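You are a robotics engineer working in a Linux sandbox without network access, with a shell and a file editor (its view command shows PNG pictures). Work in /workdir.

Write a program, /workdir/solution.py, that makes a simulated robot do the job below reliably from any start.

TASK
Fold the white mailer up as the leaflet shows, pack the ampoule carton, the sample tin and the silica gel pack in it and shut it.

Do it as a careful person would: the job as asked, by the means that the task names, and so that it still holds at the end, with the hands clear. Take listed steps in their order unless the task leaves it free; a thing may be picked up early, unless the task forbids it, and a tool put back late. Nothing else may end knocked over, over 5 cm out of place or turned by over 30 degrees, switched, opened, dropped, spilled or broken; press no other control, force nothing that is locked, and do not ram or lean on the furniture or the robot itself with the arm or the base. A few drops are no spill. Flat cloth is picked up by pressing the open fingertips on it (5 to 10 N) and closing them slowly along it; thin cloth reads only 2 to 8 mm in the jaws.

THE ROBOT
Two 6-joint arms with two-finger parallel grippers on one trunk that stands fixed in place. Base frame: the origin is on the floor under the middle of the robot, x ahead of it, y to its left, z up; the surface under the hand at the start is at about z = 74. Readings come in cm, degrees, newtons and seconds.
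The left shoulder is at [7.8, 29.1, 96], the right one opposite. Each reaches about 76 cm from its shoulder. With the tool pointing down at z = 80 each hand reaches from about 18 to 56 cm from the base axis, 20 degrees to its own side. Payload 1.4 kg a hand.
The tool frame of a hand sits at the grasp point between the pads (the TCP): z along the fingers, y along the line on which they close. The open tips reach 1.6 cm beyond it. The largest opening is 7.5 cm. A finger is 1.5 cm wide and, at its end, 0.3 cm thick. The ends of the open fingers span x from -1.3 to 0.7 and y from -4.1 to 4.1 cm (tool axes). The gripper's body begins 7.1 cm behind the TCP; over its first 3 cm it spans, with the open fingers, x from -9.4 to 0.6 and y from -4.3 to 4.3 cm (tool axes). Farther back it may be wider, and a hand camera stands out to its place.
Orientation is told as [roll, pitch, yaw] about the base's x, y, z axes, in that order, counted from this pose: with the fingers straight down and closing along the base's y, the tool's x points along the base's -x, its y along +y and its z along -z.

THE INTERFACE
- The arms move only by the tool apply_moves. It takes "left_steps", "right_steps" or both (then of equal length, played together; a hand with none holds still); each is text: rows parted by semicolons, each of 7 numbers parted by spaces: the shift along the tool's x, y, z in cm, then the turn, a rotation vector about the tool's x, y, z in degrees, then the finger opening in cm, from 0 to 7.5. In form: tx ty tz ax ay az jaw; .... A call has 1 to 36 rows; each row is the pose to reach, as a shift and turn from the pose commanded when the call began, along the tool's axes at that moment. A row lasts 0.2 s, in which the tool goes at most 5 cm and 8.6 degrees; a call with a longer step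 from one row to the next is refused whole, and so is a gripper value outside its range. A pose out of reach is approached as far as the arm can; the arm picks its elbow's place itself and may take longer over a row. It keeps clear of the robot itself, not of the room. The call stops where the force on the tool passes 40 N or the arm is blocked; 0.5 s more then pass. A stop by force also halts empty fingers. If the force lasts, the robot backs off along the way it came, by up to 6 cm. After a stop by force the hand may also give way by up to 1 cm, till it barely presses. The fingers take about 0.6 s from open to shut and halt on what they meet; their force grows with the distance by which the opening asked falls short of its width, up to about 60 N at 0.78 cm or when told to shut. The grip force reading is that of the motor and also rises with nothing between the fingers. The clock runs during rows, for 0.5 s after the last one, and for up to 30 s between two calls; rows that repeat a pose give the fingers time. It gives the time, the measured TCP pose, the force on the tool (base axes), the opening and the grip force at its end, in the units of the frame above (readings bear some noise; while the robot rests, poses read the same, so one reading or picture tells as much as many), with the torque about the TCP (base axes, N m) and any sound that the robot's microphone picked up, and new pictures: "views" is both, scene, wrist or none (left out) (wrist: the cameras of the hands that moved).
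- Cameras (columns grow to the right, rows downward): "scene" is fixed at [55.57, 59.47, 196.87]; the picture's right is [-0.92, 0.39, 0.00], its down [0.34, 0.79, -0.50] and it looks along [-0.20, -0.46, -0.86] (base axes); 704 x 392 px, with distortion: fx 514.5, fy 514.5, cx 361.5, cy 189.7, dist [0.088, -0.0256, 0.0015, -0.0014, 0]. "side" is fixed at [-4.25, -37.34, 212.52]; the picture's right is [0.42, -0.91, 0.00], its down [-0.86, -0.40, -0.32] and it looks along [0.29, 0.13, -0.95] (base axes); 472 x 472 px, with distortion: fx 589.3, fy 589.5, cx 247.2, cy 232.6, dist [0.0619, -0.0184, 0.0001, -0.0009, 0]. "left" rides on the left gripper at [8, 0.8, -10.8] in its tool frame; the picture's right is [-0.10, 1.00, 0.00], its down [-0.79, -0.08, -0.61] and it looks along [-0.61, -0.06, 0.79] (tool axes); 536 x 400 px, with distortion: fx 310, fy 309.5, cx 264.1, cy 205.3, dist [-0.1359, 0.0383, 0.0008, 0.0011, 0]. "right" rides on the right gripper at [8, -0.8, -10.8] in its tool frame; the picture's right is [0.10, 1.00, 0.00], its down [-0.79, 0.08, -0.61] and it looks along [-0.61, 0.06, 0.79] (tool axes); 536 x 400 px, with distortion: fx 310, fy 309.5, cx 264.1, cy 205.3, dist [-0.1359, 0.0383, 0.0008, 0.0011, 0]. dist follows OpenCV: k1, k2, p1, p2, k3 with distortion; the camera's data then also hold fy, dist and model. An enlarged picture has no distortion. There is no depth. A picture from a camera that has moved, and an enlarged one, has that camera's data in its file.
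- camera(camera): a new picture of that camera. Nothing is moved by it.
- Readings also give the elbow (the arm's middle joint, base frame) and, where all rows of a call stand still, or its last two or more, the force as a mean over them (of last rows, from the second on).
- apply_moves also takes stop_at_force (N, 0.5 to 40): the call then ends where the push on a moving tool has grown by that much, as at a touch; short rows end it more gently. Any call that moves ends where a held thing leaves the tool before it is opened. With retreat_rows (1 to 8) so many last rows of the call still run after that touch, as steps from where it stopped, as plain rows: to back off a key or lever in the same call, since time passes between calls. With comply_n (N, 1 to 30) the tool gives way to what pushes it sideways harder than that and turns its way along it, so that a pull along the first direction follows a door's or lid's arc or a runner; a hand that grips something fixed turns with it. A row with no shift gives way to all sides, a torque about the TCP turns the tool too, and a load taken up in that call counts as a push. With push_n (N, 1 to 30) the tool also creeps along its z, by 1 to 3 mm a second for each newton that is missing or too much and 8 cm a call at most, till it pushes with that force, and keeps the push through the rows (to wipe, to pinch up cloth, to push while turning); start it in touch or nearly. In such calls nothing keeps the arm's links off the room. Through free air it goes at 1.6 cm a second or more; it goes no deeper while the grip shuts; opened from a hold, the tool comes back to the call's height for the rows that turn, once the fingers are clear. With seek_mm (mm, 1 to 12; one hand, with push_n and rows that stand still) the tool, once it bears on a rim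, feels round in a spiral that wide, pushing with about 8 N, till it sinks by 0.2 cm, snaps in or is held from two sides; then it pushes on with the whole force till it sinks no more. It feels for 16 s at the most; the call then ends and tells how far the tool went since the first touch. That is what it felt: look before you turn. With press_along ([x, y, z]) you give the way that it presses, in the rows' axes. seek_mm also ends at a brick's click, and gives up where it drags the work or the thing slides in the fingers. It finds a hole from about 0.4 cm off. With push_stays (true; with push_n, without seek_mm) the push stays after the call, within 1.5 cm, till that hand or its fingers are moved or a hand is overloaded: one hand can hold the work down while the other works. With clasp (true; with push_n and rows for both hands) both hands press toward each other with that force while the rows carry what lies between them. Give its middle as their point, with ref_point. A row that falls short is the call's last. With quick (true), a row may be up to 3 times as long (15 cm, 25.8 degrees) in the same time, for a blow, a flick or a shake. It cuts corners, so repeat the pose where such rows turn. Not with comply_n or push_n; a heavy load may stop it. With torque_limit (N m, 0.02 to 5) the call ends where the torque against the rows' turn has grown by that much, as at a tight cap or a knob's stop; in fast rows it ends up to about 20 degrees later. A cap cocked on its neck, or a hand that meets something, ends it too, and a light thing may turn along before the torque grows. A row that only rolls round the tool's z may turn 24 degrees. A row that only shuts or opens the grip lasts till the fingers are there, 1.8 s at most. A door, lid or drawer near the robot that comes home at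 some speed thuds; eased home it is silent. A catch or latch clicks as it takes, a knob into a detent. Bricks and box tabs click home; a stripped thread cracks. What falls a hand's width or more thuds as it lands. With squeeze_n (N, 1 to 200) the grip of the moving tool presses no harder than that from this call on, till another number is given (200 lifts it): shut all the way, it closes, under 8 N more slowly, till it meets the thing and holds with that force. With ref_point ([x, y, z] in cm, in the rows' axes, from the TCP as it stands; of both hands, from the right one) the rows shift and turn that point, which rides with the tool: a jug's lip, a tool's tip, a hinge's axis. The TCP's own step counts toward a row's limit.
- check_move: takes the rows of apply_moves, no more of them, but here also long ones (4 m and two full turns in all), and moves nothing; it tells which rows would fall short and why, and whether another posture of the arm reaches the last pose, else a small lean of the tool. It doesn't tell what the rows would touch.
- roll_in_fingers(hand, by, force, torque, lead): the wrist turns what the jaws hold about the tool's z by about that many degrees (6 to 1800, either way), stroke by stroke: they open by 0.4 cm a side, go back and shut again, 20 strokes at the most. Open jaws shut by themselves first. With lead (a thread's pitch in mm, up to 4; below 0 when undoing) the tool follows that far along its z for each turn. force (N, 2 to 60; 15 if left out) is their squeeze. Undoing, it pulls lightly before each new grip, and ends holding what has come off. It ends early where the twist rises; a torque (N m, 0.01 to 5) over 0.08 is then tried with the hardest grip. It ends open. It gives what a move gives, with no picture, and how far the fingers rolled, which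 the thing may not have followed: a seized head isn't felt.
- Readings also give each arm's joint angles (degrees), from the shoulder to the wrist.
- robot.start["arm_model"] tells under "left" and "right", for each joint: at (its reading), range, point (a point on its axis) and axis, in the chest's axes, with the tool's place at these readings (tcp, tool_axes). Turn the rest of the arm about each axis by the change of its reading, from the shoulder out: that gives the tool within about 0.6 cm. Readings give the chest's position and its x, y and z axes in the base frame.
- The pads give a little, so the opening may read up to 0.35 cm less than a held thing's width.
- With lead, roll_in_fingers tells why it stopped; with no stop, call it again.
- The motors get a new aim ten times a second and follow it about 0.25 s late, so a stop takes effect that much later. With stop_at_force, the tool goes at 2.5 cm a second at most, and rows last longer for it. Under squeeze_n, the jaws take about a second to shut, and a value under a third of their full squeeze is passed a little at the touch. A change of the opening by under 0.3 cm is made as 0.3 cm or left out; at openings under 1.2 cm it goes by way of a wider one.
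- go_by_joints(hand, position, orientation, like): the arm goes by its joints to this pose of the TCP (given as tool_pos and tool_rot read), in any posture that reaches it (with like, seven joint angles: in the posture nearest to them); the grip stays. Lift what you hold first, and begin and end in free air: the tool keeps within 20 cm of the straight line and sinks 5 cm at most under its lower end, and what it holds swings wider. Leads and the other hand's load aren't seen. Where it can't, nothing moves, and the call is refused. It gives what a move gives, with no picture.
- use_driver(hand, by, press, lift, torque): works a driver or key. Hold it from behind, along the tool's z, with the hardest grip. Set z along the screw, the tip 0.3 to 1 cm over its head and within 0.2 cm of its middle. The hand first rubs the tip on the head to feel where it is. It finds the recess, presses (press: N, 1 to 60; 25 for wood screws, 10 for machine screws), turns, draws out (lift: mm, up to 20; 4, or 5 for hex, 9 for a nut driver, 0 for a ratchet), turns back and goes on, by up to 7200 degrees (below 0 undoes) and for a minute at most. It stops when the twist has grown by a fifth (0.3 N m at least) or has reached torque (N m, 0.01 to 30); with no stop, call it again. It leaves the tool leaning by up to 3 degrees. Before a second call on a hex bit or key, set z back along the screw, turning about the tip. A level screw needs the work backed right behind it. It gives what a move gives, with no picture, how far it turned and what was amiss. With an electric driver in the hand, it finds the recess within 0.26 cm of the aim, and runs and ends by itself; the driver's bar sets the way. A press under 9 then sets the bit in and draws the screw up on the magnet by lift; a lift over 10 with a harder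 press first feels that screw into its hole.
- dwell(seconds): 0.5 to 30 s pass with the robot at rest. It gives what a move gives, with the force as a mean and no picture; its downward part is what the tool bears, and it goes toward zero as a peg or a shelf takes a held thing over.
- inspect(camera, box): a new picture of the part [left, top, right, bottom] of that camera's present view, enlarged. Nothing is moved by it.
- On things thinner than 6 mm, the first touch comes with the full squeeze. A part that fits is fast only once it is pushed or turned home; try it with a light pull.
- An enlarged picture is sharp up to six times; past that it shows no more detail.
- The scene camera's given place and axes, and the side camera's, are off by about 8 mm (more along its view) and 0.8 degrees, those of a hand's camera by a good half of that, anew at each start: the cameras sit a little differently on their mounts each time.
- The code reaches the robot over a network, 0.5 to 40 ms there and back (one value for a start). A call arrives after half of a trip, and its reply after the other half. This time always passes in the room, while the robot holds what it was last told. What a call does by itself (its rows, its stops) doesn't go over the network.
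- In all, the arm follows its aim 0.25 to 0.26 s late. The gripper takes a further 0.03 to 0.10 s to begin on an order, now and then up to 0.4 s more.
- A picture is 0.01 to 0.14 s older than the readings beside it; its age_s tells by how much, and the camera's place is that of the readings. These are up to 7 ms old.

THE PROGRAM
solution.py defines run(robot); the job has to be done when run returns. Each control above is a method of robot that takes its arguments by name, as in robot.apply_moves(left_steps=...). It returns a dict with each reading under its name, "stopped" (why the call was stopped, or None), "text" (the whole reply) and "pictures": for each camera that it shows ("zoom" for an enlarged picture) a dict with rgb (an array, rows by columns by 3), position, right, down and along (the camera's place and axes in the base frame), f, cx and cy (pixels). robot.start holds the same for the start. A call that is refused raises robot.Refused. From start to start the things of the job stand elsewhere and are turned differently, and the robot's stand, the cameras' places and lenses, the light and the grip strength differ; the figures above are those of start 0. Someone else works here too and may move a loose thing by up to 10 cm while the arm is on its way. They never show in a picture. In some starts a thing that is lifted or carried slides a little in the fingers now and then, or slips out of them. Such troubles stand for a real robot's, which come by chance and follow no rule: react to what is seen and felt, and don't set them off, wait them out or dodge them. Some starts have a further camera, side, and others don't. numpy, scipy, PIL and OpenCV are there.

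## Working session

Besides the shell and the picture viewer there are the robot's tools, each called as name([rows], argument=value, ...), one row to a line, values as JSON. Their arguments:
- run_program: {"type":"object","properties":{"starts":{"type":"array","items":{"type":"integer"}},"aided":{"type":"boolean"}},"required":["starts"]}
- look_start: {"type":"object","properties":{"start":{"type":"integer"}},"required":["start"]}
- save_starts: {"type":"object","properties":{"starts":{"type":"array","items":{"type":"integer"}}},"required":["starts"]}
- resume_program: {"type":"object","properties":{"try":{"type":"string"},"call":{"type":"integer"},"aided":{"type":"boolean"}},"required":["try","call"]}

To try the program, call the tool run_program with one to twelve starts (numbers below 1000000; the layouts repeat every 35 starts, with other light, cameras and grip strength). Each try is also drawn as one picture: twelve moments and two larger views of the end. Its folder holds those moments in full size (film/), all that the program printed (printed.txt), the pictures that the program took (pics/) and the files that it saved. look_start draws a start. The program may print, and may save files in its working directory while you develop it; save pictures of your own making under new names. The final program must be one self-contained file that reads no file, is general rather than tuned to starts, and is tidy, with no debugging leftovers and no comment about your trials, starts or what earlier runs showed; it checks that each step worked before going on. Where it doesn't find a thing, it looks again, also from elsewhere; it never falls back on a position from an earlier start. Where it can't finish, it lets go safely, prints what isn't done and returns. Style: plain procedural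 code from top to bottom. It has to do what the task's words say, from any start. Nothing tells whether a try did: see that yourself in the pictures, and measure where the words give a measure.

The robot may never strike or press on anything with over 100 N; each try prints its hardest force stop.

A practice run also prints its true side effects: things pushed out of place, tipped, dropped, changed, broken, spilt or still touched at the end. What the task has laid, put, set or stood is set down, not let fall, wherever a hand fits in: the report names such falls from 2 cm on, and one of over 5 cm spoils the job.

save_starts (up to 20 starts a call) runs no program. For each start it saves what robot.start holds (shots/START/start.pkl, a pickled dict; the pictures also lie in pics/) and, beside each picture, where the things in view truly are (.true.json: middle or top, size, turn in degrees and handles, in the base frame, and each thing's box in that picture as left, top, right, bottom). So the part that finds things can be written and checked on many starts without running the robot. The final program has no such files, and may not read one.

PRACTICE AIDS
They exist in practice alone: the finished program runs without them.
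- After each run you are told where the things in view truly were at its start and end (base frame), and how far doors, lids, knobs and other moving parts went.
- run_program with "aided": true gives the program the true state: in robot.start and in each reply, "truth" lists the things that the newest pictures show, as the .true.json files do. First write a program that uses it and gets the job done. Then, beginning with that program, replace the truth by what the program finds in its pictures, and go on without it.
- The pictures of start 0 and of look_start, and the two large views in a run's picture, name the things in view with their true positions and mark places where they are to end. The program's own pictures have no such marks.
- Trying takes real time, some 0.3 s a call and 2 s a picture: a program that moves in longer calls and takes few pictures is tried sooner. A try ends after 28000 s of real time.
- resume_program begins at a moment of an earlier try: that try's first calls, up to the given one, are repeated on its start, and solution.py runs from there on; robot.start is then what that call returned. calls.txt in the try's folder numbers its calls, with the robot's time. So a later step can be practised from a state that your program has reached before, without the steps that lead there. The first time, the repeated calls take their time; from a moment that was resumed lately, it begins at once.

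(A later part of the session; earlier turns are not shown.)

```bash
cd /workdir && cat src/lid.py src/steps.py src/main.py src/pack.py exp/common.py exp/mech.py exp/full.py
```

```text
# ---------------------------------------------------------------- shutting the lid
def tray_grip(jaw=0, up=0):
    return W(4, -5.9, 4.3 + up), att(180, 42), jaw


def hold_tray(goal):
    """Take the tray by its front wall with the right hand, bring it to goal and hold it down there."""
    pinch("right", tray_grip)
    start, path = S["box"], []
    for part in np.linspace(0, 1, 5):
        S["box"] = start + part * (goal - start)
        path.append(tray_grip(0, 0.3))
    move({"right": path + [tray_grip()]}, step=1)
    press("right", 10)
    survey()


def stand_lid():
    """Push the lid from behind until it stays nearly upright."""
    rot, first = att(0, -50, 0, -1), S["angles"]["lid"]

    def at(angle):
        return against("lid", {"back": 89, "lid": angle}, -6, 18.5, rot), rot, 0

    swing("left", W(-22, 2, 14), att(40, -10, 10, -1), 0)
    swing("left", at(min(first - 10, -22))[0] + V(-12, 0, 3), rot, 0)
    if first < -17:
        move({"left": [(at(first - 10)[0] + V(-6, 0, 0), rot, 0), at(first - 10)]}, step=1.5)
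        move({"left": [at(angle) for angle in np.linspace(first, 22, 6)]}, step=0.8)
        move({"left": [at(0), at(-22)]}, step=1)
        shift("left", V(-10, 0, 0))
        S["angles"]["lid"] = -7
    survey()


def wing_pose(side, angle, lid, gap=0):
    """The hand's pose while it folds a wing: one finger pushes the wing, the other waits behind the lid."""
    name, rot = named("wing", side), att(3, -55, 0, side)
    angles = {"back": 90, "lid": lid, name: angle}
    radius, y = np.interp(angle, [60, 130], [4.2, 3.5]), 17.2
    jaw = max(0, radius * np.sin(np.radians(angle)) + np.interp(angle, [0, 60, 100, 125], [0, 1.8, 1.8, 0.7]))
    if angle <= 90:
        p = against(name, angles, (8.21 + radius) * side, y, rot) + rot[:, 1] * side * jaw / 2
    else:
        p = contact(name, angles, (8.21 + radius) * side, y, rot, jaw, finger=-side)
    return p + gap * side * rot[:, 1], rot, jaw


def fold_wing(side, lid):
    """Fold a wing flat against the lid and squeeze both between the fingers."""
    hand = hand_on(side)
    p, rot, _ = wing_pose(side, 0, lid - 6, 1.2)
    swing(hand, p + V(6 * side, 0, 2), rot, 0)
    move({hand: [(p, rot, 0)]}, step=1.5)
    move({hand: [wing_pose(side, angle, lid) for angle in np.linspace(0, 90, 7)]}, step=0.8)
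    move({hand: [wing_pose(side, angle, lid) for angle in (105, 120, 135, 150, 162)]}, step=0.6)
    if set_jaw(hand, 0.3) < 0.5:
        raise Trouble("the %s wing did not fold" % hand)
    S["angles"].update({named("wing", side): 172, "lid": lid})


def leave_wing(side):
    hand = hand_on(side)
    set_jaw(hand, 2)
    move({hand: [wing_pose(side, angle, -1) for angle in (135, 115, 95, 85)]}, step=1)
    shift(hand, V(7 * side, 0, 3))
    S["angles"][named("wing", side)] = 97


def astride(lid, tuck, radius, wider=0, newtons=0, lean=25):
    """The right hand's pose with one finger on the tuck flap, radius from its crease, and the other behind the lid."""
    angles, tilt = {"back": 90, "lid": lid, "tuck": tuck}, np.interp(lid, [12, 55], [0, 38])
    across, face = turn(X, tilt) @ Y, panel_frames(angles)["lid"][0][:, 2]
    rot = turn(V(1, 0, 0), tilt) @ att(180, lean)
    finger = B(contact("tuck", angles, 1, 23.84 + radius, rot, 1, finger=1)) - across / 2
    to_crease = on_panel("lid", angles, 0, 23.84, -CARD / 2) - finger
    jaw = max(0, max(to_crease @ across, to_crease @ face / (across @ face)) + wider)
    return W(*(finger + across * jaw / 2)), rot, jaw, newtons * normal("tuck", angles)


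def fold_tuck():
    """Fold the tuck flap well past square and keep it so between the right hand's fingers."""
    def at(tuck, newtons, wider=0):
        return astride(0.9 * newtons * np.cos(np.radians(tuck)), tuck, 4.4, wider, newtons, np.interp(tuck, [30, 110], [45, 25]))

    p, rot = at(0, 0)[:2]
    swing("right", p + V(10, 1.5, -1), rot, 0)
    move({"right": [(p + V(6, 1.5, 1), rot, 0), (p + V(0, 1.5, 0), rot, 0)]}, step=1.5)
    knots = ((0, 0), (12, 6), (30, 8), (45, 8), (60, 8), (75, 8, 1), (90, 8, 1.5), (102, 7, 1.5), (112, 6, 1.2))
    move({"right": [at(*knot) for knot in knots]}, step=0.6)
    move({"right": [astride(0, tuck, 4.2) for tuck in (118, 126, 126)]}, step=0.6)


def brace_pose(x, gap, up=0):
    rot = att(95, -7, 50, -1)
    return contact("back", {"back": 90}, -x, 9.3, rot) + V(0, gap, up), rot, 0


def shut_lid():
    """Fold both wings and the tuck flap, lead them into the tray and press the lid down."""
    hold_tray(np.array([max(35, S["edges"][0, 0] + 7), np.clip(S["box"][1], -1, 3), -92]))
    stand_lid()
    fold_wing(-1, np.clip(S["angles"]["lid"] + 3, -12, 6))
    move({"left": [(*wing_pose(-1, 162, -1)[:2], 0)] * 2}, step=0.5)
    unpinch("right")
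    move({"right": [(W(20, -4, 13), *meant_pose("right")[1:3])]})
    S["angles"]["lid"] = -2
    survey()
    fold_wing(1, -2)
    leave_wing(1)
    survey({"wing R": (40, 91, 115)})
    fold_tuck()
    survey({"tuck": (20, 121, 135)})
    if S["angles"]["tuck"] < 100:
        raise Trouble("the tuck flap did not fold")
    leave_wing(-1)
    swing("left", W(-20, 6, 12), att(50, -20, 25, -1), 0)
    swing("left", *brace_pose(13, 2, 2))
    S["angles"]["wing L"] = 135
    survey()
    move({"left": [brace_pose(8, 1.5), brace_pose(3, 1.2)]}, step=1.5)
    move({"left": [brace_pose(3, -0.2)]}, step=0.4)
    knots = ((10, 126, 4.2), (22, 126, 4), (35, 126, 3.8), (48, 126, 3.6), (55, 126, 3.5), (62, 126, 3.4),
             (69, 126, 3.2), (71, 110, 2.8), (71, 100, 2.6))
    move({"right": [astride(*knot) for knot in knots]}, step=0.6)
    rot = turn(V(1, 0, 0), 25) @ att(180, 25)

    def on_lid(angle, newtons=0):
        return contact("lid", {"back": 90, "lid": angle}, 0, 21.6, rot, 6, finger=-1), rot, 6, -newtons * Z

    move({"right": [on_lid(71)]}, step=0.5)
    move({"right": [on_lid(78, 2), on_lid(86, 4), on_lid(91, 6), on_lid(92, 10), on_lid(92, 10)]}, step=0.4)
    move({"right": [on_lid(85), on_lid(70)]}, step=1)
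    shift("right", 7 * Z)
    shift("left", V(0, 1.5, 0), V(-10, 2, 3))
    swing("left", W(-22, 2, 13), att(90, 10, 25, -1), 0)
    S["angles"].update({"back": 91, "tuck": 88, "wing L": 100, "wing R": 91})
# ---------------------------------------------------------------- the job
def until(done, step, ranges, what, tries=3):
    """Do a step, again if need be, until the pictures show it done.

    ranges holds (least, meant, most) for the angle of each crease that the step may bend."""
    for _ in range(tries):
        if done(S["angles"]):
            return
        before = dict(S["angles"])
        try:
            step()
            take_stock(ranges)
        except Trouble as trouble:
            print("%s: %s" % (what, trouble))
            back_off()
            take_stock({name: (low, before[name], high) for name, (low, _, high) in ranges.items()})
    if not done(S["angles"]):
        raise Trouble(what + " did not succeed")


def fold_walls():
    until(lambda a: a["wing L"] > 18, lift_wing, {"wing L": (0, 28, 60)}, "lifting the lid wing")
    until(lambda a: a["front"] > 11, crease_front, {"front": (0, 16, 40)}, "creasing the front wall")
    until(lambda a: a["back"] > 76, fold_back,
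          {"back": (0, 87, 100), "lid": (-50, -33, 10), "back ear L": (-60, -33, 0), "back ear R": (-60, -42, 0)},
          "folding the back wall")
    until(lambda a: a["front"] > 79, fold_front,
          {"front": (0, 86, 100), "front ear L": (-60, -33, 0), "front ear R": (-60, -33, 0)}, "folding the front wall")


def fold_all_ears():
    for side in (-1, 1):
        ears = [named("front ear", side), named("back ear", side)]
        until(lambda a: min(a[ear] for ear in ears) > 62, lambda: fold_ears(side),
              {"front": (62, 79, 92), "back": (62, 77, 92), **dict.fromkeys(ears, (-60, 79, 100))},
              "folding the %s ears in" % hand_on(side))
    until(lambda a: min(a["front"], a["back"]) > 77, straighten_walls, {"front": (62, 85, 92), "back": (62, 83, 92)},
          "standing the walls upright")


def fold_sides():
    for side in (1, -1):
        wall, top, inner = (named(panel, side) for panel in ("wall", "top", "inner"))
        until(lambda a: wall in S["locked"] or (a[wall] > 80 and a[top] + a[inner] > 150), lambda: fold_side(side),
              {wall: (0, 90, 92), inner: (0, 98, 100)}, "folding the %s side" % hand_on(side))


def shut():
    until(lambda a: a["back"] + a["lid"] > 175, shut_lid, {"lid": (-40, 91, 95)}, "shutting the lid")
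STEPS = [(get_bearings, "finding the mailer and the things"), (make_room, "laying the blank out"),
         (calibrate_closely, "taking its measure"), (fold_walls, "folding the front and back walls up"),
         (fold_all_ears, "folding the ears in"), (fold_sides, "folding the side walls"),
         (pack, "packing"), (shut, "shutting the lid")]


def run(robot):
    set_up(robot)
    for number, (step, _) in enumerate(STEPS):
        try:
            step()
        except (Trouble, robot.Refused) as trouble:
            print("Stopped: %s. Not done: %s." % (trouble, "; ".join(what for _, what in STEPS[number:])))
            back_off()
            return
    print("The mailer is folded, packed and shut.")
# ---------------------------------------------------------------- packing
# For each thing, in the order of packing: how far right of the tray's middle it comes down and ends,
# the hand's heading there, and the least and the most that the hand may lean.
BERTHS = {"carton": (0.9, 0.9, 90, 12, 28), "tin": (-5.1, -3.7, 0, 0, 20), "gel pack": (5.9, 4.9, 180, 0, 15)}


def berth(name):
    return np.r_[W(BERTHS[name][1], 0.35, 0)[:2], S["box"][2] + 90]


def pack_thing(name):
    """Carry a thing low over the table, lift it over the wall, lower it beside its neighbour and close up."""
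    entry, x, heading, least, most = BERTHS[name]
    hand = hand_for(name)
    side = 1 if hand == "right" else -1
    go_to_view(-side, 0)
    _, lean, _ = pick_up(name, (90, 270) if name == "gel pack" else (0, 180))
    tilt = abs(np.clip(lean, least, most) - lean)
    tip, rot = grip_pose(berth(name), S["box"][2] + heading, np.clip(lean, least, most), 0, CARD + 0.02 * tilt)
    start = meant_pose(hand)
    carry(name, [(start[0] + 3.5 * Z, start[1])] + [(tip + V(across - x, 0, up), rot) for across, up in
                 ((19 * side, 3.5), (16 * side, 8), (entry, 8), (entry, 3))])
    carry(name, [(tip + V(entry - x, 0, 1), rot)], 0.5, stop_at_force=10)
    set_down(name, tip, rot)


def lies_in_tray(name):
    """Whether the camera across the tray sees print at a thing's berth, where the card is plain."""
    shot, place = look("left" if hand_for(name) == "right" else "right"), berth(name)
    cells = patch_of(place, 5, 0.1)
    shade = np.log(6 + from_above(shot, shot["rgb"].min(2).astype(np.float32), at_height(cells, CARD + THICK)))
    detail = np.abs(cv2.GaussianBlur(shade, (0, 0), 1.2) - cv2.GaussianBlur(shade, (0, 0), 3))
    return np.percentile(np.nan_to_num(detail[outside_of(name, place, cells) < -0.8]), 60) > 0.02


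def pack():
    for name in BERTHS:
        for _ in range(4):
            try:
                pack_thing(name)
            except Trouble as trouble:
                print("packing the %s: %s" % (name, trouble))
                back_off()
            take_stock()
            if lies_in_tray(name):
                S["things"][name] = berth(name)
                break
            seek(name)
        else:
            raise Trouble("the %s did not get into the tray" % name)
import pickle, time
np.set_printoptions(precision=2, suppress=True, linewidth=160)
def truth(reply=None):
    return {t['name'].replace('white mailer ',''):t for t in (reply or S['reply']).get('truth',[])}
def true_box(T):
    m=T['white mailer'];c=np.array(m['centre']);a0=m['yaw'];es=[0];ws=[20]
    for k,t in T.items():
        if 'outer wall' in k:
            d=np.array(t['pivot'])-c; sg=1 if 'right' in k else -1
            es.append(wrap(np.degrees(np.arctan2(sg*d[1],sg*d[0]))-a0));ws.append(d@d)
    return np.r_[c[:2],a0+np.average(es,weights=ws)]
def report(tag,cam=None):
    r=S['robot'].camera(camera='scene') if cam else S['reply']
    T=truth(r); m=T.get('white mailer',{})
    print('#',tag,'t',S['reply']['time'],m.get('centre'),m.get('yaw'),m.get('tilt'),{k:round(t['now']) for k,t in T.items() if abs(t.get('now',0))>0.6})
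    return T
def extra():
    for l in S['reply']['text'].split('\n'):
        if not l.startswith(('left_','right_','time','chest','head','left joints','right joints')): print('   >>',l)
def save_state(name):
    pickle.dump({k:v for k,v in S.items() if k not in('robot','reply','took','shots')}|{'sightings':[{k:v for k,v in s.items() if k not in('rgb','white','hidden','tint','light')}|{'rgb':np.zeros((400,536,0))} for s in S['sightings']]},open(name+'.pkl','wb'))
def angs(*names):
    T=truth(); m=T.get('white mailer',{})
    return [T[n]['now'] if n in T else None for n in names],m.get('centre'),m.get('yaw'),m.get('tilt')
def zoom(tag,c=(0,2,4),r=20,cams=('scene','side')):
    ims=[]
    for cam in cams:
        key='cam_'+cam
        if key not in S: S[key]=look(cam)
        sh=S[key];P=W(*c);u=project(sh,P)[0];k=r*sh['f'][0]/np.linalg.norm(P-sh['pose'][0])
        h,w=sh['rgb'].shape[:2]
        rep=S['robot'].inspect(camera=cam,box=[int(max(0,u[0]-k)),int(max(0,u[1]-k)),int(min(w,u[0]+k)),int(min(h,u[1]+k))])
        im=rep['pictures']['zoom']['rgb'];ims.append(cv2.resize(im,(int(500*im.shape[1]/im.shape[0]),500),interpolation=cv2.INTER_AREA))
    cv2.imwrite('z_%s.png'%tag,np.hstack(ims)[...,::-1])
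def show(tag,*names):
    a=angs(*names);print('  ',tag,*[x for h in HANDS for x in(h[0],B(tip_pose(h)[0]).round(1),(np.array(S['reply'][h+'_contact_force'])@box_frame()[1]).round().astype(int))],*['-' if v is None else round(v) for v in a[0]],'|',*(a[1] or [])[:2],a[2],a[3] or '')
def guarded(f):
    def run(robot):
        restore(robot);S['strict']=True
        try: f()
        except Trouble as e:
            import traceback;print([(x.name,x.lineno) for x in traceback.extract_tb(e.__traceback__)],e);show('end');report('end','side');zoom('end',(0,0,4),22)
    return run
def mark(name): save_state(name);print('saved',name,'t',S['reply']['time'])
def peek(hand,tag,c,r):
    sh=look(hand);P=W(*c);u=project(sh,P)[0];k=r*sh['f'][0]/np.linalg.norm(P-sh['pose'][0]);h,w=sh['rgb'].shape[:2]
    rep=S['robot'].inspect(camera=hand,box=[int(max(0,u[0]-k)),int(max(0,u[1]-k)),int(min(w,u[0]+k)),int(min(h,u[1]+k))])
    cv2.imwrite('z_%s.png'%tag,rep['pictures']['zoom']['rgb'][...,::-1])
TNAMES={'front wall':'front','back wall':'back','lid':'lid','tuck flap':'tuck'}
for w,c in(('left','L'),('right','R')):TNAMES.update({w+' outer wall':'wall '+c,w+' wall top':'top '+c,w+' inner wall':'inner '+c,w+' front ear':'front ear '+c,w+' back ear':'back ear '+c,w+' lid wing':'wing '+c})
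def abbr(k): return {'wall':'O','wing':'W','top':'T','inner':'I'}.get(k[:-2],''.join(w[0] for w in k[:-2].split()))+k[-1] if k[-1] in 'LR' else k[0].upper() if k in('front','back') else k[0]
import inspect
real_survey=survey;real_look=look
def look(name,box=None):
    r=S['robot'].camera(camera=name) if box is None else S['robot'].inspect(camera=name,box=[int(v) for v in box])
    S.setdefault('T',{}).update(truth(r));sh=shot_of(name,r['pictures'][name if box is None else 'zoom']);S.setdefault('took',[]).append(sh)
    return sh
def log(*a): print(*a,file=open('detail.txt','a'))
def survey(ranges=None):
    S['T']={};S['took']=[];old=S['box'].copy();olda=dict(S['angles']);S['nsnap']=S.get('nsnap',0)+1;who=[f.function for f in inspect.stack()[1:4]];who='/'.join([w for w in who if w not in('take_stock','until','<lambda>','staged')][:2]);ok=False
    try: real_survey(ranges);ok=True
    finally:
        T=S['T'];seen={TNAMES[k]:t['now'] for k,t in T.items() if k in TNAMES};tb=true_box(T)+S.get('boxoff',0) if 'white mailer' in T else S['box']
        pickle.dump(dict(tag=who,shots=[{k:v for k,v in s.items() if k not in('white','hidden','tint','light')} for s in S['took']],box=tb,old=old,olda=olda,ranges=ranges,ang={**S['angles'],**seen},seen=list(seen),error=S['error'],arm=S['arm'],tints=S['tints'],
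            q={h:read_joints(h) for h in HANDS},jaw={h:S['reply'][h+'_width'] for h in HANDS}),open('snap%02d.pkl'%S['nsnap'],'wb'))
        e=S['box']-tb;e[2]=wrap(e[2]);A=S['angles'];f=S.get('fit',dict(found={0:0},seen={0:0}))
        bad=['%s%d(true %d)'%(abbr(k),round(A[k]),round(v)) for k,v in seen.items() if abs(A[k]-v)>(9 if k[:3] in('top','inn','win') else 5)]
        line=('%d %s t%.0f'%(S['nsnap'],who,S['reply']['time']),S['box'].round(1),'%d/%d'%(sum(f['found'].values()),sum(f['seen'].values())),' '.join('%s%d'%(abbr(k),round(A[k])) for k in (ranges or {}) if len(ranges)<8),*(['ERR',e.round(1)] if np.abs(e/(.3,.3,1.2)).max()>1 else []),*bad,'' if ok else 'FAILED')
        log(*line,f.get('spread'),{abbr(k):round(v) for k,v in seen.items() if abs(v)>2},T.get('white mailer',{}).get('tilt'))
        if not ok or bad or 'ERR' in line[4:5] or S.get('verbose') and inspect.stack()[1].function=='take_stock':print(*line)
def staged(stages):
    try:
        for f in stages:f();S.pop('took',0);save_state(f.__name__);log('saved',f.__name__,S['reply']['time'])
        print('DONE locked',len(S['locked']),'t',S['reply']['time'])
    except Trouble as e:
        import traceback;print([(x.name,x.lineno) for x in traceback.extract_tb(e.__traceback__)][1:],e)
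real_send=send
def trace(tag=''):
    if 'box' not in S:return
    T=truth();m=T.get('white mailer')
    st=[(f.function,f.lineno) for f in inspect.stack()[2:8] if f.function not in('move','send','<lambda>','g','until','staged')]
    ang=' '.join('%s%d'%(abbr(TNAMES[k]),round(t['now'])) for k,t in sorted(T.items()) if k in TNAMES and abs(t['now'])>2.5)
    e=true_box(T)+S.get('boxoff',0)-S['box'] if m else np.zeros(3);e[2]=wrap(e[2]);e[:2]=e[:2]@box_frame()[1][:2,:2]
    fmt=lambda v,d=1:','.join('%.*f'%(d,x) for x in v)
    print('%.0f'%S['reply']['time'],'/'.join('%s:%d'%x for x in st[:2]),*['%s(%s|%s|%.1f)'%(h[0].upper(),fmt(B(tip_pose(h)[0])),fmt(force(h)@box_frame()[1],0),S['reply'][h+'_width']) for h in HANDS],'d',fmt(e),'tilt%d'%m['tilt'] if m and m['tilt'] else '',ang,tag,file=open('trace.txt','a'))
def send(rows,**k):
    try: r=real_send(rows,**k);trace('' if r else 'TOUCH');return r
    except Trouble as e:
        trace('TROUBLE '+str(e)[:70])
        log('TROUBLE t',S['reply']['time'],[(f.function,f.lineno) for f in inspect.stack()[1:5]],[l[:300] for l in S['reply']['text'].split('\n') if 'out of reach' in l or 'stopped' in l],{h:(B(tip_pose(h)[0]).round(1),force(h)) for h in HANDS});raise
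def wshow(tag,names):
    T=truth(S['robot'].camera(camera='scene'));m=T['white mailer']
    print(tag,*[x for h in HANDS for x in(h[0],B(tip_pose(h)[0]).round(1),(force(h)@box_frame()[1]).round().astype(int))],' '.join('%s%d'%(abbr(TNAMES[k]),round(t['now'])) for k,t in T.items() if k in TNAMES and abbr(TNAMES[k]) in names),m['centre'][:2],m['yaw'],m['tilt'] or '')
TN={'carton':'ampoule carton','tin':'sample tin','gel pack':'silica gel pack'}
def spy(name,show=lambda a,r:r):
    f=globals()[name]
    def g(*a,**k):
        try:r=f(*a,**k)
        except Trouble as e:log('  ',name,'TROUBLE',e);raise
        log('  ',name,'t%.0f'%S['reply']['time'],show(a,r));return r
    globals()[name]=g
def thing_err(a,r):
    T=S.get('T',{}).get(TN[a[0]]);p=S['things'].get(a[0])
    if T is None or p is None:return a[0],r,p
    e=p-np.r_[T['centre'][:2],T['yaw']]-S.get('boxoff',0);e[2]=0 if a[0]=='tin' else (e[2]+90)%180-90
    return '%s %s %s err %s tilt %s'%(a[0],r,p.round(1),e.round(1),T.get('tilt'))
def after_cal(a,r):
    if 'white mailer' in S.get('T',{}):S['boxoff']=S['box']-true_box(S['T']);S['boxoff'][2]=wrap(S['boxoff'][2])
    return '%s of %d off %s misfit %s'%(np.array(r),len(a[0]),S.get('boxoff'),np.array([s['misfit'] for s in S['sightings']]).round(1))
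spy('find_thing',thing_err);spy('add_sightings',after_cal);spy('work_place',lambda a,r:(r,S['edges'].ravel()));spy('slide',lambda a,r:a[0]);spy('pick_up',lambda a,r:(a[0],r,S['reply'][hand_for(a[0])+'_width'],float(tip_pose(hand_for(a[0]))[0][2].round(2)),force(hand_for(a[0]))))
spy('set_down',lambda a,r:(a[0],a[1]));spy('seek',lambda a,r:a)
def run(robot):
    set_up(robot);S['verbose']=0
    staged([get_bearings,make_room,calibrate_closely,fold_walls,fold_all_ears,fold_sides,pack,shut])
```

```bash
cd /workdir && cat src/arrange.py src/vision.py
```

```text
# ---------------------------------------------------------------- getting to know the place
# Poses from which the left hand looks over the table: fingertips, [roll, pitch, yaw] and opening.
VIEWS = [((27, 28, 100), (0, 10, 0), 7.5), ((36, 30, 100), (0, -18, 5), 0), ((34, 17, 97), (5, -12, -35), 7.5),
         ((38, 20, 92), (22, -5, -75), 7.5), ((30, 22, 96), (-10, 0, 20), 0), ((38, 12, 99), (0, -15, -20), 0)]


def go_to_view(side, number, jaw=None):
    tip, rpy, opening = VIEWS[number]
    swing(hand_on(side), np.multiply(tip, (1, -side, 1)), from_rpy(np.multiply(rpy, (-side, 1, -side))),
          opening if jaw is None else jaw)


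def look_around(views):
    """Pictures from the scene camera with the hands out of its way, and from each hand at these views."""
    for side in (-1, 1):
        go_to_view(side, 0)
    S["scene"] = look("scene")
    shots = [S["scene"]]
    for side in (-1, 1):
        for number in views:
            go_to_view(side, number)
            shots.append(look(hand_on(side)))
        go_to_view(side, 0)
    return shots


def add_sightings(shots, places):
    """Calibrate anew with the shots that show the flat blank near these places. Gives how many of them each camera took."""
    S["lays"].append(S["box"].copy())
    sighted = [shot for shot, place in zip(shots, places) if sight_blank(shot, place)]
    for shot in sighted:
        if shot.get("jaw", 0) > 7:
            shot["tips"] = fingertips_in(shot)
    S["sightings"] += sighted
    calibrate()
    return [sum(shot["name"] == name and shot["misfit"] < 3 for shot in sighted) for name in CAMERAS]


def get_bearings():
    """Learn the table's colour, find the blank, calibrate on it, map the table and find the things to pack."""
    shots = []
    for views in ((0, 1, 2, 3), (4, 5, 2, 3)):
        new = look_around(views)
        shots += new
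        for name in CAMERAS:
            S["tints"][name] = np.median([table_tone(shot)[0] for shot in shots if shot["name"] == name])
        S["box"] = find_blank([prepare(shot) for shot in new])
        if min(add_sightings(new, map(seeming_place, new)) - np.array([2, 2, 1])) >= 0:
            map_table([prepare(shot) for shot in shots])
            if all([find_thing(name, new) for name in THINGS]):
                return
    raise Trouble("the mailer and the three things to pack were not all found")


def calibrate_closely():
    """Look at the flat blank from nearby, with the wrists turned in many ways."""
    shots = []
    for side in (-1, 1):
        go_to_view(-side, 0)
        for roll, pitch, yaw, z in ((0, 0, -30, 88), (20, -10, -70, 82), (-20, -30, -40, 80), (-10, 15, -80, 84),
                                    (10, 10, 10, 81), (15, -25, 20, 84)):
            rot = from_rpy([-side * roll, pitch, -side * yaw])
            gaze, eye = rot @ (-0.35, 0, 0.93), rot @ (8, 0, -12.4)
            tip = W(0, 0, 0) - eye - gaze * (TABLE - z - eye[2]) / gaze[2]
            tip[0] = max(tip[0], 26)
            if is_free(hand_on(side), tip, rot, 7.5):
                swing(hand_on(side), tip, rot, 7.5)
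                shots.append(look(hand_on(side)))
    go_to_view(1, 0)
    shots.append(look("scene"))
    if min(add_sightings(shots, [S["box"]] * len(shots))[:2]) < 2:
        raise Trouble("the blank could not be made out from nearby")
    take_stock()


def is_free(hand, tip, rot, jaw):
    """Whether a hand reaches this pose and keeps off the robot's shelf and off what stands on the table."""
    way = tip - S["arm"][hand]["points"][0]
    bearing, heading = np.degrees(np.arctan2((way[1], -rot[1, 0]), (way[0], -rot[0, 0])))
    q, miss = solve(hand, tip, rot, np.array([-bearing, 40, 80, 40, 90, np.clip(wrap(heading - bearing), -100, 100)]))
    balls = arm_balls(hand, q, jaw)
    x, _, z, radius = balls.T
    return miss < 0.05 and not (((x - radius < 15.3) & (z - radius < 86))
                                | ((value_at(S["room"], balls) < radius + 0.5) & (z - radius < TABLE + 27))).any()


# ---------------------------------------------------------------- picking up and setting down
def hand_for(name):
    return "right" if name == "gel pack" else "left"


def grip_pose(place, heading, lean, bank=0, floor=0):
    """The fingertips' pose on a thing that lies at place, floor cm above the table."""
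    rot = turn(Z, heading) @ turn(X, bank) @ turn(Y, -lean) @ DOWN
    return np.r_[place[:2], TABLE + floor + 0.95 + 0.007 * abs(lean) + 0.04 * abs(bank)] + 0.6 * rot[:, 2], rot


def can_grip(name, place, *attitude):
    tip, rot = grip_pose(place, *attitude)
    fingers = tip + np.outer((-3.6, -2.6, 2.6, 3.6), rot[:, 1])
    return (all(outside_of(other, spot, fingers).min() > 0.8 for other, spot in S["things"].items() if other != name)
            and all(is_free(hand_for(name), tip - back * rot[:, 2], rot, 7.5) for back in (0, 7)))


def choose_grip(name, turns):
    """The handiest grip on a thing: by how much the hand is turned from its long side, its lean and its bank."""
    place = S["things"][name]
    way = place[:2] - S["arm"][hand_for(name)]["points"][0, :2]
    askew = place[2] - np.degrees(np.arctan2(way[1], way[0]))
    grips = [(wrap(askew + turned), turned, lean, bank) for turned in (range(0, 360, 20) if name == "tin" else turns)
             for lean in range(-15, 41, 5) for bank in (0, 9, -9) if abs(wrap(askew + turned)) < 125]
    for _, turned, lean, bank in sorted(grips, key=lambda grip: abs(grip[0]) / 3 + abs(grip[2] - 16) + 4 * abs(grip[3])):
        if can_grip(name, place, place[2] + turned, lean, bank):
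            return turned, lean, bank
    return None


def seek(name):
    """Find a thing that is not where it was."""
    for views in ((0, 1), (2, 4, 5)):
        if find_thing(name, look_around(views)):
            return
    raise Trouble("the %s is nowhere to be seen" % name)


def width_across(name, turned):
    return THINGS[name][turned % 180 == 0]


def pick_up(name, turns):
    """Look at a thing from close by, grip it and lift it a little. Gives the grip."""
    hand = hand_for(name)
    for _ in range(6):
        grip = choose_grip(name, turns)
        if grip is None:
            raise Trouble("the %s lies where it cannot be gripped" % name)
        before, width = S["things"][name], width_across(name, grip[0])
        tip, rot = grip_pose(before, before[2] + grip[0], *grip[1:])
        swing(hand, tip - 7 * rot[:, 2], rot, 7.5)
        if not find_thing(name, [look(hand)]):
            seek(name)
            continue
        place = S["things"][name]
        place[2] = before[2] + wrap(2 * (place[2] - before[2])) / 2
        if np.abs((place - before) / (1.5, 1.5, 8)).max() > 1:
            continue
        tip, rot = grip_pose(place, place[2] + grip[0], *grip[1:])
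        move({hand: [(tip - 2.5 * rot[:, 2], rot, 7.5)]}, step=1.5)
        move({hand: [(tip, rot, 7.5)]}, step=0.5, stop_at_force=15)
        move({hand: [(tip, rot, 0)] * 2}, squeeze_n=25)
        if abs(S["reply"][hand + "_width"] - width + 0.1) < 0.45:
            return grip
        let_go(hand, 7.5)
    raise Trouble("the %s could not be gripped" % name)


def let_go(hand, jaw):
    p, rot = meant_pose(hand)[:2]
    move({hand: [(p, rot, jaw)] * 3}, squeeze_n=200)
    shift(hand, -2.5 * rot[:, 2], -8 * rot[:, 2], step=1.2)


def carry(name, path, step=1.5, **options):
    """Take the held thing through poses (tip, axes)."""
    hand = hand_for(name)
    move({hand: [(tip, rot, 0) for tip, rot in path]}, step=step, carrying=True, **options)
    if S["reply"][hand + "_width"] < 2.5:
        raise Trouble("the %s slipped out of the fingers" % name)


def set_down(name, tip, rot):
    hand = hand_for(name)
    carry(name, [(tip + 0.6 * Z, rot), (tip - 0.1 * Z, rot)], 0.35, stop_at_force=10)
    let_go(hand, S["reply"][hand + "_width"] + 0.9)


def move_aside(name, unwanted):
    """Put a thing at the spot where it is least in the way, unless it would gain little by that."""
    length, width = THINGS[name][:2]
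    shape = outside_of(name, (0, 0, 90 * (name == "gel pack")), patch_of((0, 0), 4, CELL)) < 0.3
    taken = drawn(blank_mask(S["box"][2], 1.5), S["box"]) | (S["room"] < 3) | ~on_table(CELLS, 0.3)
    for other, place in S["things"].items():
        taken |= (outside_of(other, place, CELLS) < 2.5) & (other != name)
    home = (37, -35 if name == "gel pack" else 35)
    cost = (maximum_filter(unwanted + 99 * taken + 0.4 * ~on_table(CELLS, 2), footprint=shape)
            + 0.03 * np.linalg.norm(CELLS - home, axis=2))
    now = unwanted[outside_of(name, S["things"][name], CELLS) < 0.3].max()
    better = np.nonzero(cost[::2, ::2] < now - 1)
    spots = CELLS[::2, ::2][better][np.argsort(cost[::2, ::2][better])]
    hand = hand_for(name)
    spots = spots[(np.abs(np.linalg.norm(spots - S["arm"][hand]["points"][0, :2], axis=1) - 37) < 13) & (spots[:, 0] > 28)]
    if not len(spots):
        return False
    turned, lean, bank = pick_up(name, (90, 270) if name == "gel pack" else (0, 180))
    spot = next((spot for spot in spots[:60] if can_grip(name, spot, 0, lean)), None)
    if spot is None:
        raise Trouble("there is no room for the %s" % name)
    start, (tip, rot) = meant_pose(hand), grip_pose(spot, 0, lean)
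    carry(name, [(start[0] + 3.5 * Z, start[1]), (tip + 3.5 * Z, rot)])
    set_down(name, tip, rot)
    S["things"][name] = np.r_[spot, -turned]
    find_thing(name, [look(hand)])
    return True


# ---------------------------------------------------------------- sliding the blank to where it can be folded
def rim_of_blank(places):
    """Points round the flat blank, for places of any shape (..., 3)."""
    a, rim = np.radians(places[..., 2:]), OUTLINE[::4]
    return np.stack([places[..., :1] + np.cos(a) * rim[:, 0] - np.sin(a) * rim[:, 1],
                     places[..., 1:2] + np.sin(a) * rim[:, 0] + np.cos(a) * rim[:, 1]], -1)


def work_place():
    """Where both hands reach all creases, the front wall lies on the table and there is room on both sides."""
    places = np.array([(max(38.3, S["edges"][0, 0] + 10.3), y, -85.5) for y in np.arange(-4, 7.1, 0.5)])
    room = np.minimum(*(value_at(S["room"], rim_of_blank(places + drift)).min(1) for drift in (0, (0.3, -0.5, -6))))
    cost = 0.1 * np.abs(places[:, 1]) + (3 - room).clip(0) + 0.5 * (40 + places[:, 1] - S["edges"][1, 1]).clip(0)
    return places[cost.argmin()]


def plan_slide(goal):
    """Places that lead the blank to goal, clear of what stands about, on the table and, if it can, clear of the things."""
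    places = goal + np.moveaxis(np.mgrid[-10:21, -28:24, 0:360:6], 0, -1)
    rim = rim_of_blank(places)
    danger = 20 * (3.5 - np.minimum(S["room"], CELLS[..., 0] - 9).clip(0, 3.5)) ** 2
    for name, place in S["things"].items():
        danger += 2 * (outside_of(name, place, CELLS) < 2.5)
    middle = rim[..., 0].mean(-1)
    cost = 1 + value_at(danger, rim).max(-1) + 5 * (S["edges"][0, 0] + 9 - middle).clip(0) + 0.2 * (middle - 46).clip(0)
    steps = [step for step in np.mgrid[-1:2, -1:2, -1:2].reshape(3, -1).T if step.any()]
    cost[[0, -1]] = cost[:, [0, -1]] = np.inf
    left = np.full(cost.shape, np.inf)
    left[10, 28, 0] = 0
    for _ in range(70):
        for step in steps:
            left = np.minimum(left, np.roll(left, -step, (0, 1, 2)) + cost * np.linalg.norm(step * (1, 1, 1.5)))
    cell = np.round((S["box"] - places[0, 0, 0]) / (1, 1, 6)).astype(int)
    cell = np.r_[np.clip(cell[:2], 1, np.array(cost.shape[:2]) - 2), cell[2] % 60]
    path = [places[tuple(cell)]]
    while left[tuple(cell)] > 0:
        cell = min(((cell + step) % cost.shape for step in steps), key=lambda near: left[tuple(near)])
        path.append(places[tuple(cell)])
    return path


def slide(change):
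    """Press on the blank with both shut hands and slide it by change = (x, y, turn). The pads creep, so they go farther."""
    middle, twist = W(0, 0, CARD), 1.8 * change[2] + np.clip(2 * change[2], -2, 2)

    def pose(centre, side, part):
        way = np.r_[change[:2], 0] + (turn(Z, change[2]) - np.eye(3)) @ (centre - middle)
        way *= 1.4 + 0.5 / max(np.linalg.norm(way), 0.5)
        tip = centre + part * way - turn(Z, twist * (part - 0.5)) @ Y * side * 10.5
        return tip, from_rpy([0, -np.interp(tip[0], [28, 36, 45, 54], [-2, 12, 14, 30]), 20 * side]), 0

    def fit_to_press(centre):
        tips = np.array([[pose(centre, side, part)[0] for side in (-1, 1)] for part in (0, 1)])
        slid = (box_frame(S["box"] + change)[0] - tips[1]) @ -box_frame(S["box"] + change)[1]
        on_card = all((panel_at(point + patch_of((0, 0), 1.6, 0.8)) >= 0).mean() > 0.75 for point in (*B(tips[0])[:, :2], *slid[:, :2]))
        return on_card and on_table(tips[..., :2], 1.5).all() and all(
            is_free(hand_on(side), *pose(centre, side, part)) for side in (-1, 1) for part in (0, 1))

    centres = at_height(patch_of(middle, 16, 1), CARD).reshape(-1, 3)
    centres = centres[np.argsort(np.linalg.norm((centres - middle) * 0.4, axis=1) + np.linalg.norm(centres[:, :2] - (38, 0), axis=1))]
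    centre = next(filter(fit_to_press, centres), None)
    if centre is None:
        raise Trouble("the hands find no hold on the blank")

    def both(*stations, **options):
        move({hand_on(side): [(pose(centre, side, part)[0] + up * Z, *pose(centre, side, part)[1:]) for part, up in stations]
              for side in (-1, 1)}, **options)

    both((0, 6), (0, 1.2))
    both((0, -0.1), step=0.3)
    both(*[(part, -0.1) for part in np.r_[0, 0, np.linspace(0, 1, 5), 1, 1]], step=0.7, push_n=4,
         press_along=(S["aim"]["left"][1].T @ -Z).tolist())
    both((1, 7))
    for hand in HANDS:
        take_up_aim(hand)
    S["box"] = S["box"] + change
    S["box"][2] = wrap(S["box"][2])


def make_room():
    """Slide the blank to the work place, and put the things aside that would be in the way."""
    goal, sliding = work_place(), False
    reserved = distance_to(np.any([drawn(blank_mask(goal[2] - drift), goal + (drift / 10, 0, 0)) for drift in (0, 8, 16)], 0))
    for _ in range(40):
        path = plan_slide(goal)
        changes = [np.r_[place[:2] - S["box"][:2], wrap(place[2] - S["box"][2])] for place in path]
        count = next((i for i, change in enumerate(changes) if i > 1 and np.abs(change / (4.5, 4.5, 20)).max() > 1), len(path))
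        swept = [drawn(blank_mask(place[2]), place) for place in path]
        unwanted = (6 - reserved).clip(0) + sum((2.5 - distance_to(np.any(part, 0))).clip(0) for part in (swept, swept[:count]))
        if any(move_aside(name, unwanted) for name in THINGS):
            sliding = False
            for side in (-1, 1):
                go_to_view(side, 0)
        elif np.abs(changes[-1] / (0.6, 1, 3)).max() < 1:
            return
        else:
            if not sliding:
                for side in (-1, 1):
                    swing(hand_on(side), (33, -14 * side, 88), from_rpy([0, -12, 20 * side]), 0)
            sliding = True
            slide(changes[count - 1])
            survey()
    raise Trouble("the blank did not come to its place")
# ---------------------------------------------------------------- pictures
def camera_axes(picture):
    return np.column_stack([picture["right"], picture["down"], picture["along"]])


def shot_of(name, picture):
    """A picture together with what is needed to work out later where its camera truly was."""
    shot = dict(name=name, rgb=picture["rgb"], f=np.array([picture["f"], picture.get("fy", picture["f"])]),
                middle=np.array([picture["cx"], picture["cy"]]), dist=np.array(picture.get("dist", np.zeros(5))),
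                given=(np.array(picture["position"]), Rotation.from_matrix(camera_axes(picture)).as_matrix()),
                arms={hand: (read_joints(hand), S["reply"][hand + "_width"]) for hand in HANDS})
    if name in HANDS:
        shot["q"], shot["jaw"] = shot["arms"][name]
        p, rot, points, axes = chain(name, shot["q"])
        load = force(name) * (np.linalg.norm(force(name)) > 7)
        shot.update(load=np.linalg.norm(load), torques=weight_torques(name, shot["q"]) + cross(axes, (p - points) / 100) @ load)
        shot["mount"] = (rot.T @ (shot["given"][0] - p), rot.T @ shot["given"][1])
    return prepare(shot)


def camera_pose(shot, error=None):
    name = shot["name"]
    if name in HANDS:
        error = S["error"][name] if error is None else error
        p, rot = true_chain(name, shot["q"], error, shot["torques"])[:2]
        return p + rot @ (shot["mount"][0] + error[18:21]), rot @ from_vector(error[21:24]) @ shot["mount"][1]
    error = S["error"].get(name, np.zeros(6)) if error is None else error
    return shot["given"][0] + error[:3], from_vector(error[3:]) @ shot["given"][1]


def look(name, box=None):
    if box is None:
        return shot_of(name, S["robot"].camera(camera=name)["pictures"][name])
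    return shot_of(name, S["robot"].inspect(camera=name, box=[int(v) for v in box])["pictures"]["zoom"])


def project(shot, points, pose=None):
    """Pixels of points, and whether they are in the picture."""
    p, rot = shot["pose"] if pose is None else pose
    local = (points - p) @ rot
    xy = local[..., :2] / np.maximum(local[..., 2:], 1e-3)
    x, y = xy[..., 0], xy[..., 1]
    r = np.minimum(x * x + y * y, 3.0)
    k1, k2, p1, p2, k3 = shot["dist"]
    gain = 1 + r * (k1 + r * (k2 + r * k3))
    pixels = np.stack([x * gain + 2 * p1 * x * y + p2 * (r + 2 * x * x),
                       y * gain + 2 * p2 * x * y + p1 * (r + 2 * y * y)], -1) * shot["f"] + shot["middle"]
    height, width = shot["rgb"].shape[:2]
    inside = ((r < 2.0) & (local[..., 2] > 1) & (pixels[..., 0] > 2) & (pixels[..., 0] < width - 3)
              & (pixels[..., 1] > 2) & (pixels[..., 1] < height - 3))
    return pixels, inside


def nudged(pose, change):
    return pose[0] + change[:3], from_vector(change[3:6]) @ pose[1]


def sample(image, pixels):
    return map_coordinates(image, [pixels[..., 1], pixels[..., 0]], order=1, mode="nearest")


def fingertips_in(shot):
    """Pixels of the two open fingertips in a hand's own picture, or None where they don't stand out."""
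    grey = cv2.GaussianBlur(shot["rgb"].max(2).astype(np.float32), (0, 0), 0.7)
    found = []
    for side in (-1, 1):
        corner = np.array([0.52, side * (shot["jaw"] / 2 + 0.17), 1.6])
        u, v = project(shot, corner, shot["mount"])[0].astype(int)
        patch = cv2.resize(grey[v - 35:v + 50, u - 40:u + 40], None, fx=4, fy=4, interpolation=cv2.INTER_LINEAR)
        dark, light = np.percentile(patch, 4), np.percentile(patch, 55)
        _, labels, stats, _ = cv2.connectedComponentsWithStats((patch < (dark + light) / 2).astype(np.uint8))
        low = np.bincount(labels[-1], minlength=2)[1:]
        if light < 1.8 * dark + 15 or low.max() == 0:
            return None
        rows, columns = np.nonzero(labels == 1 + low.argmax())
        top = rows.min()
        if top < 4 or (rows == top + 24).sum() > 70:
            return None
        found.append([u - 40 + (columns[rows <= top + 10].mean() - 1.5) / 4, v - 35 + (top - 1.0) / 4])
    return np.array(found)
```

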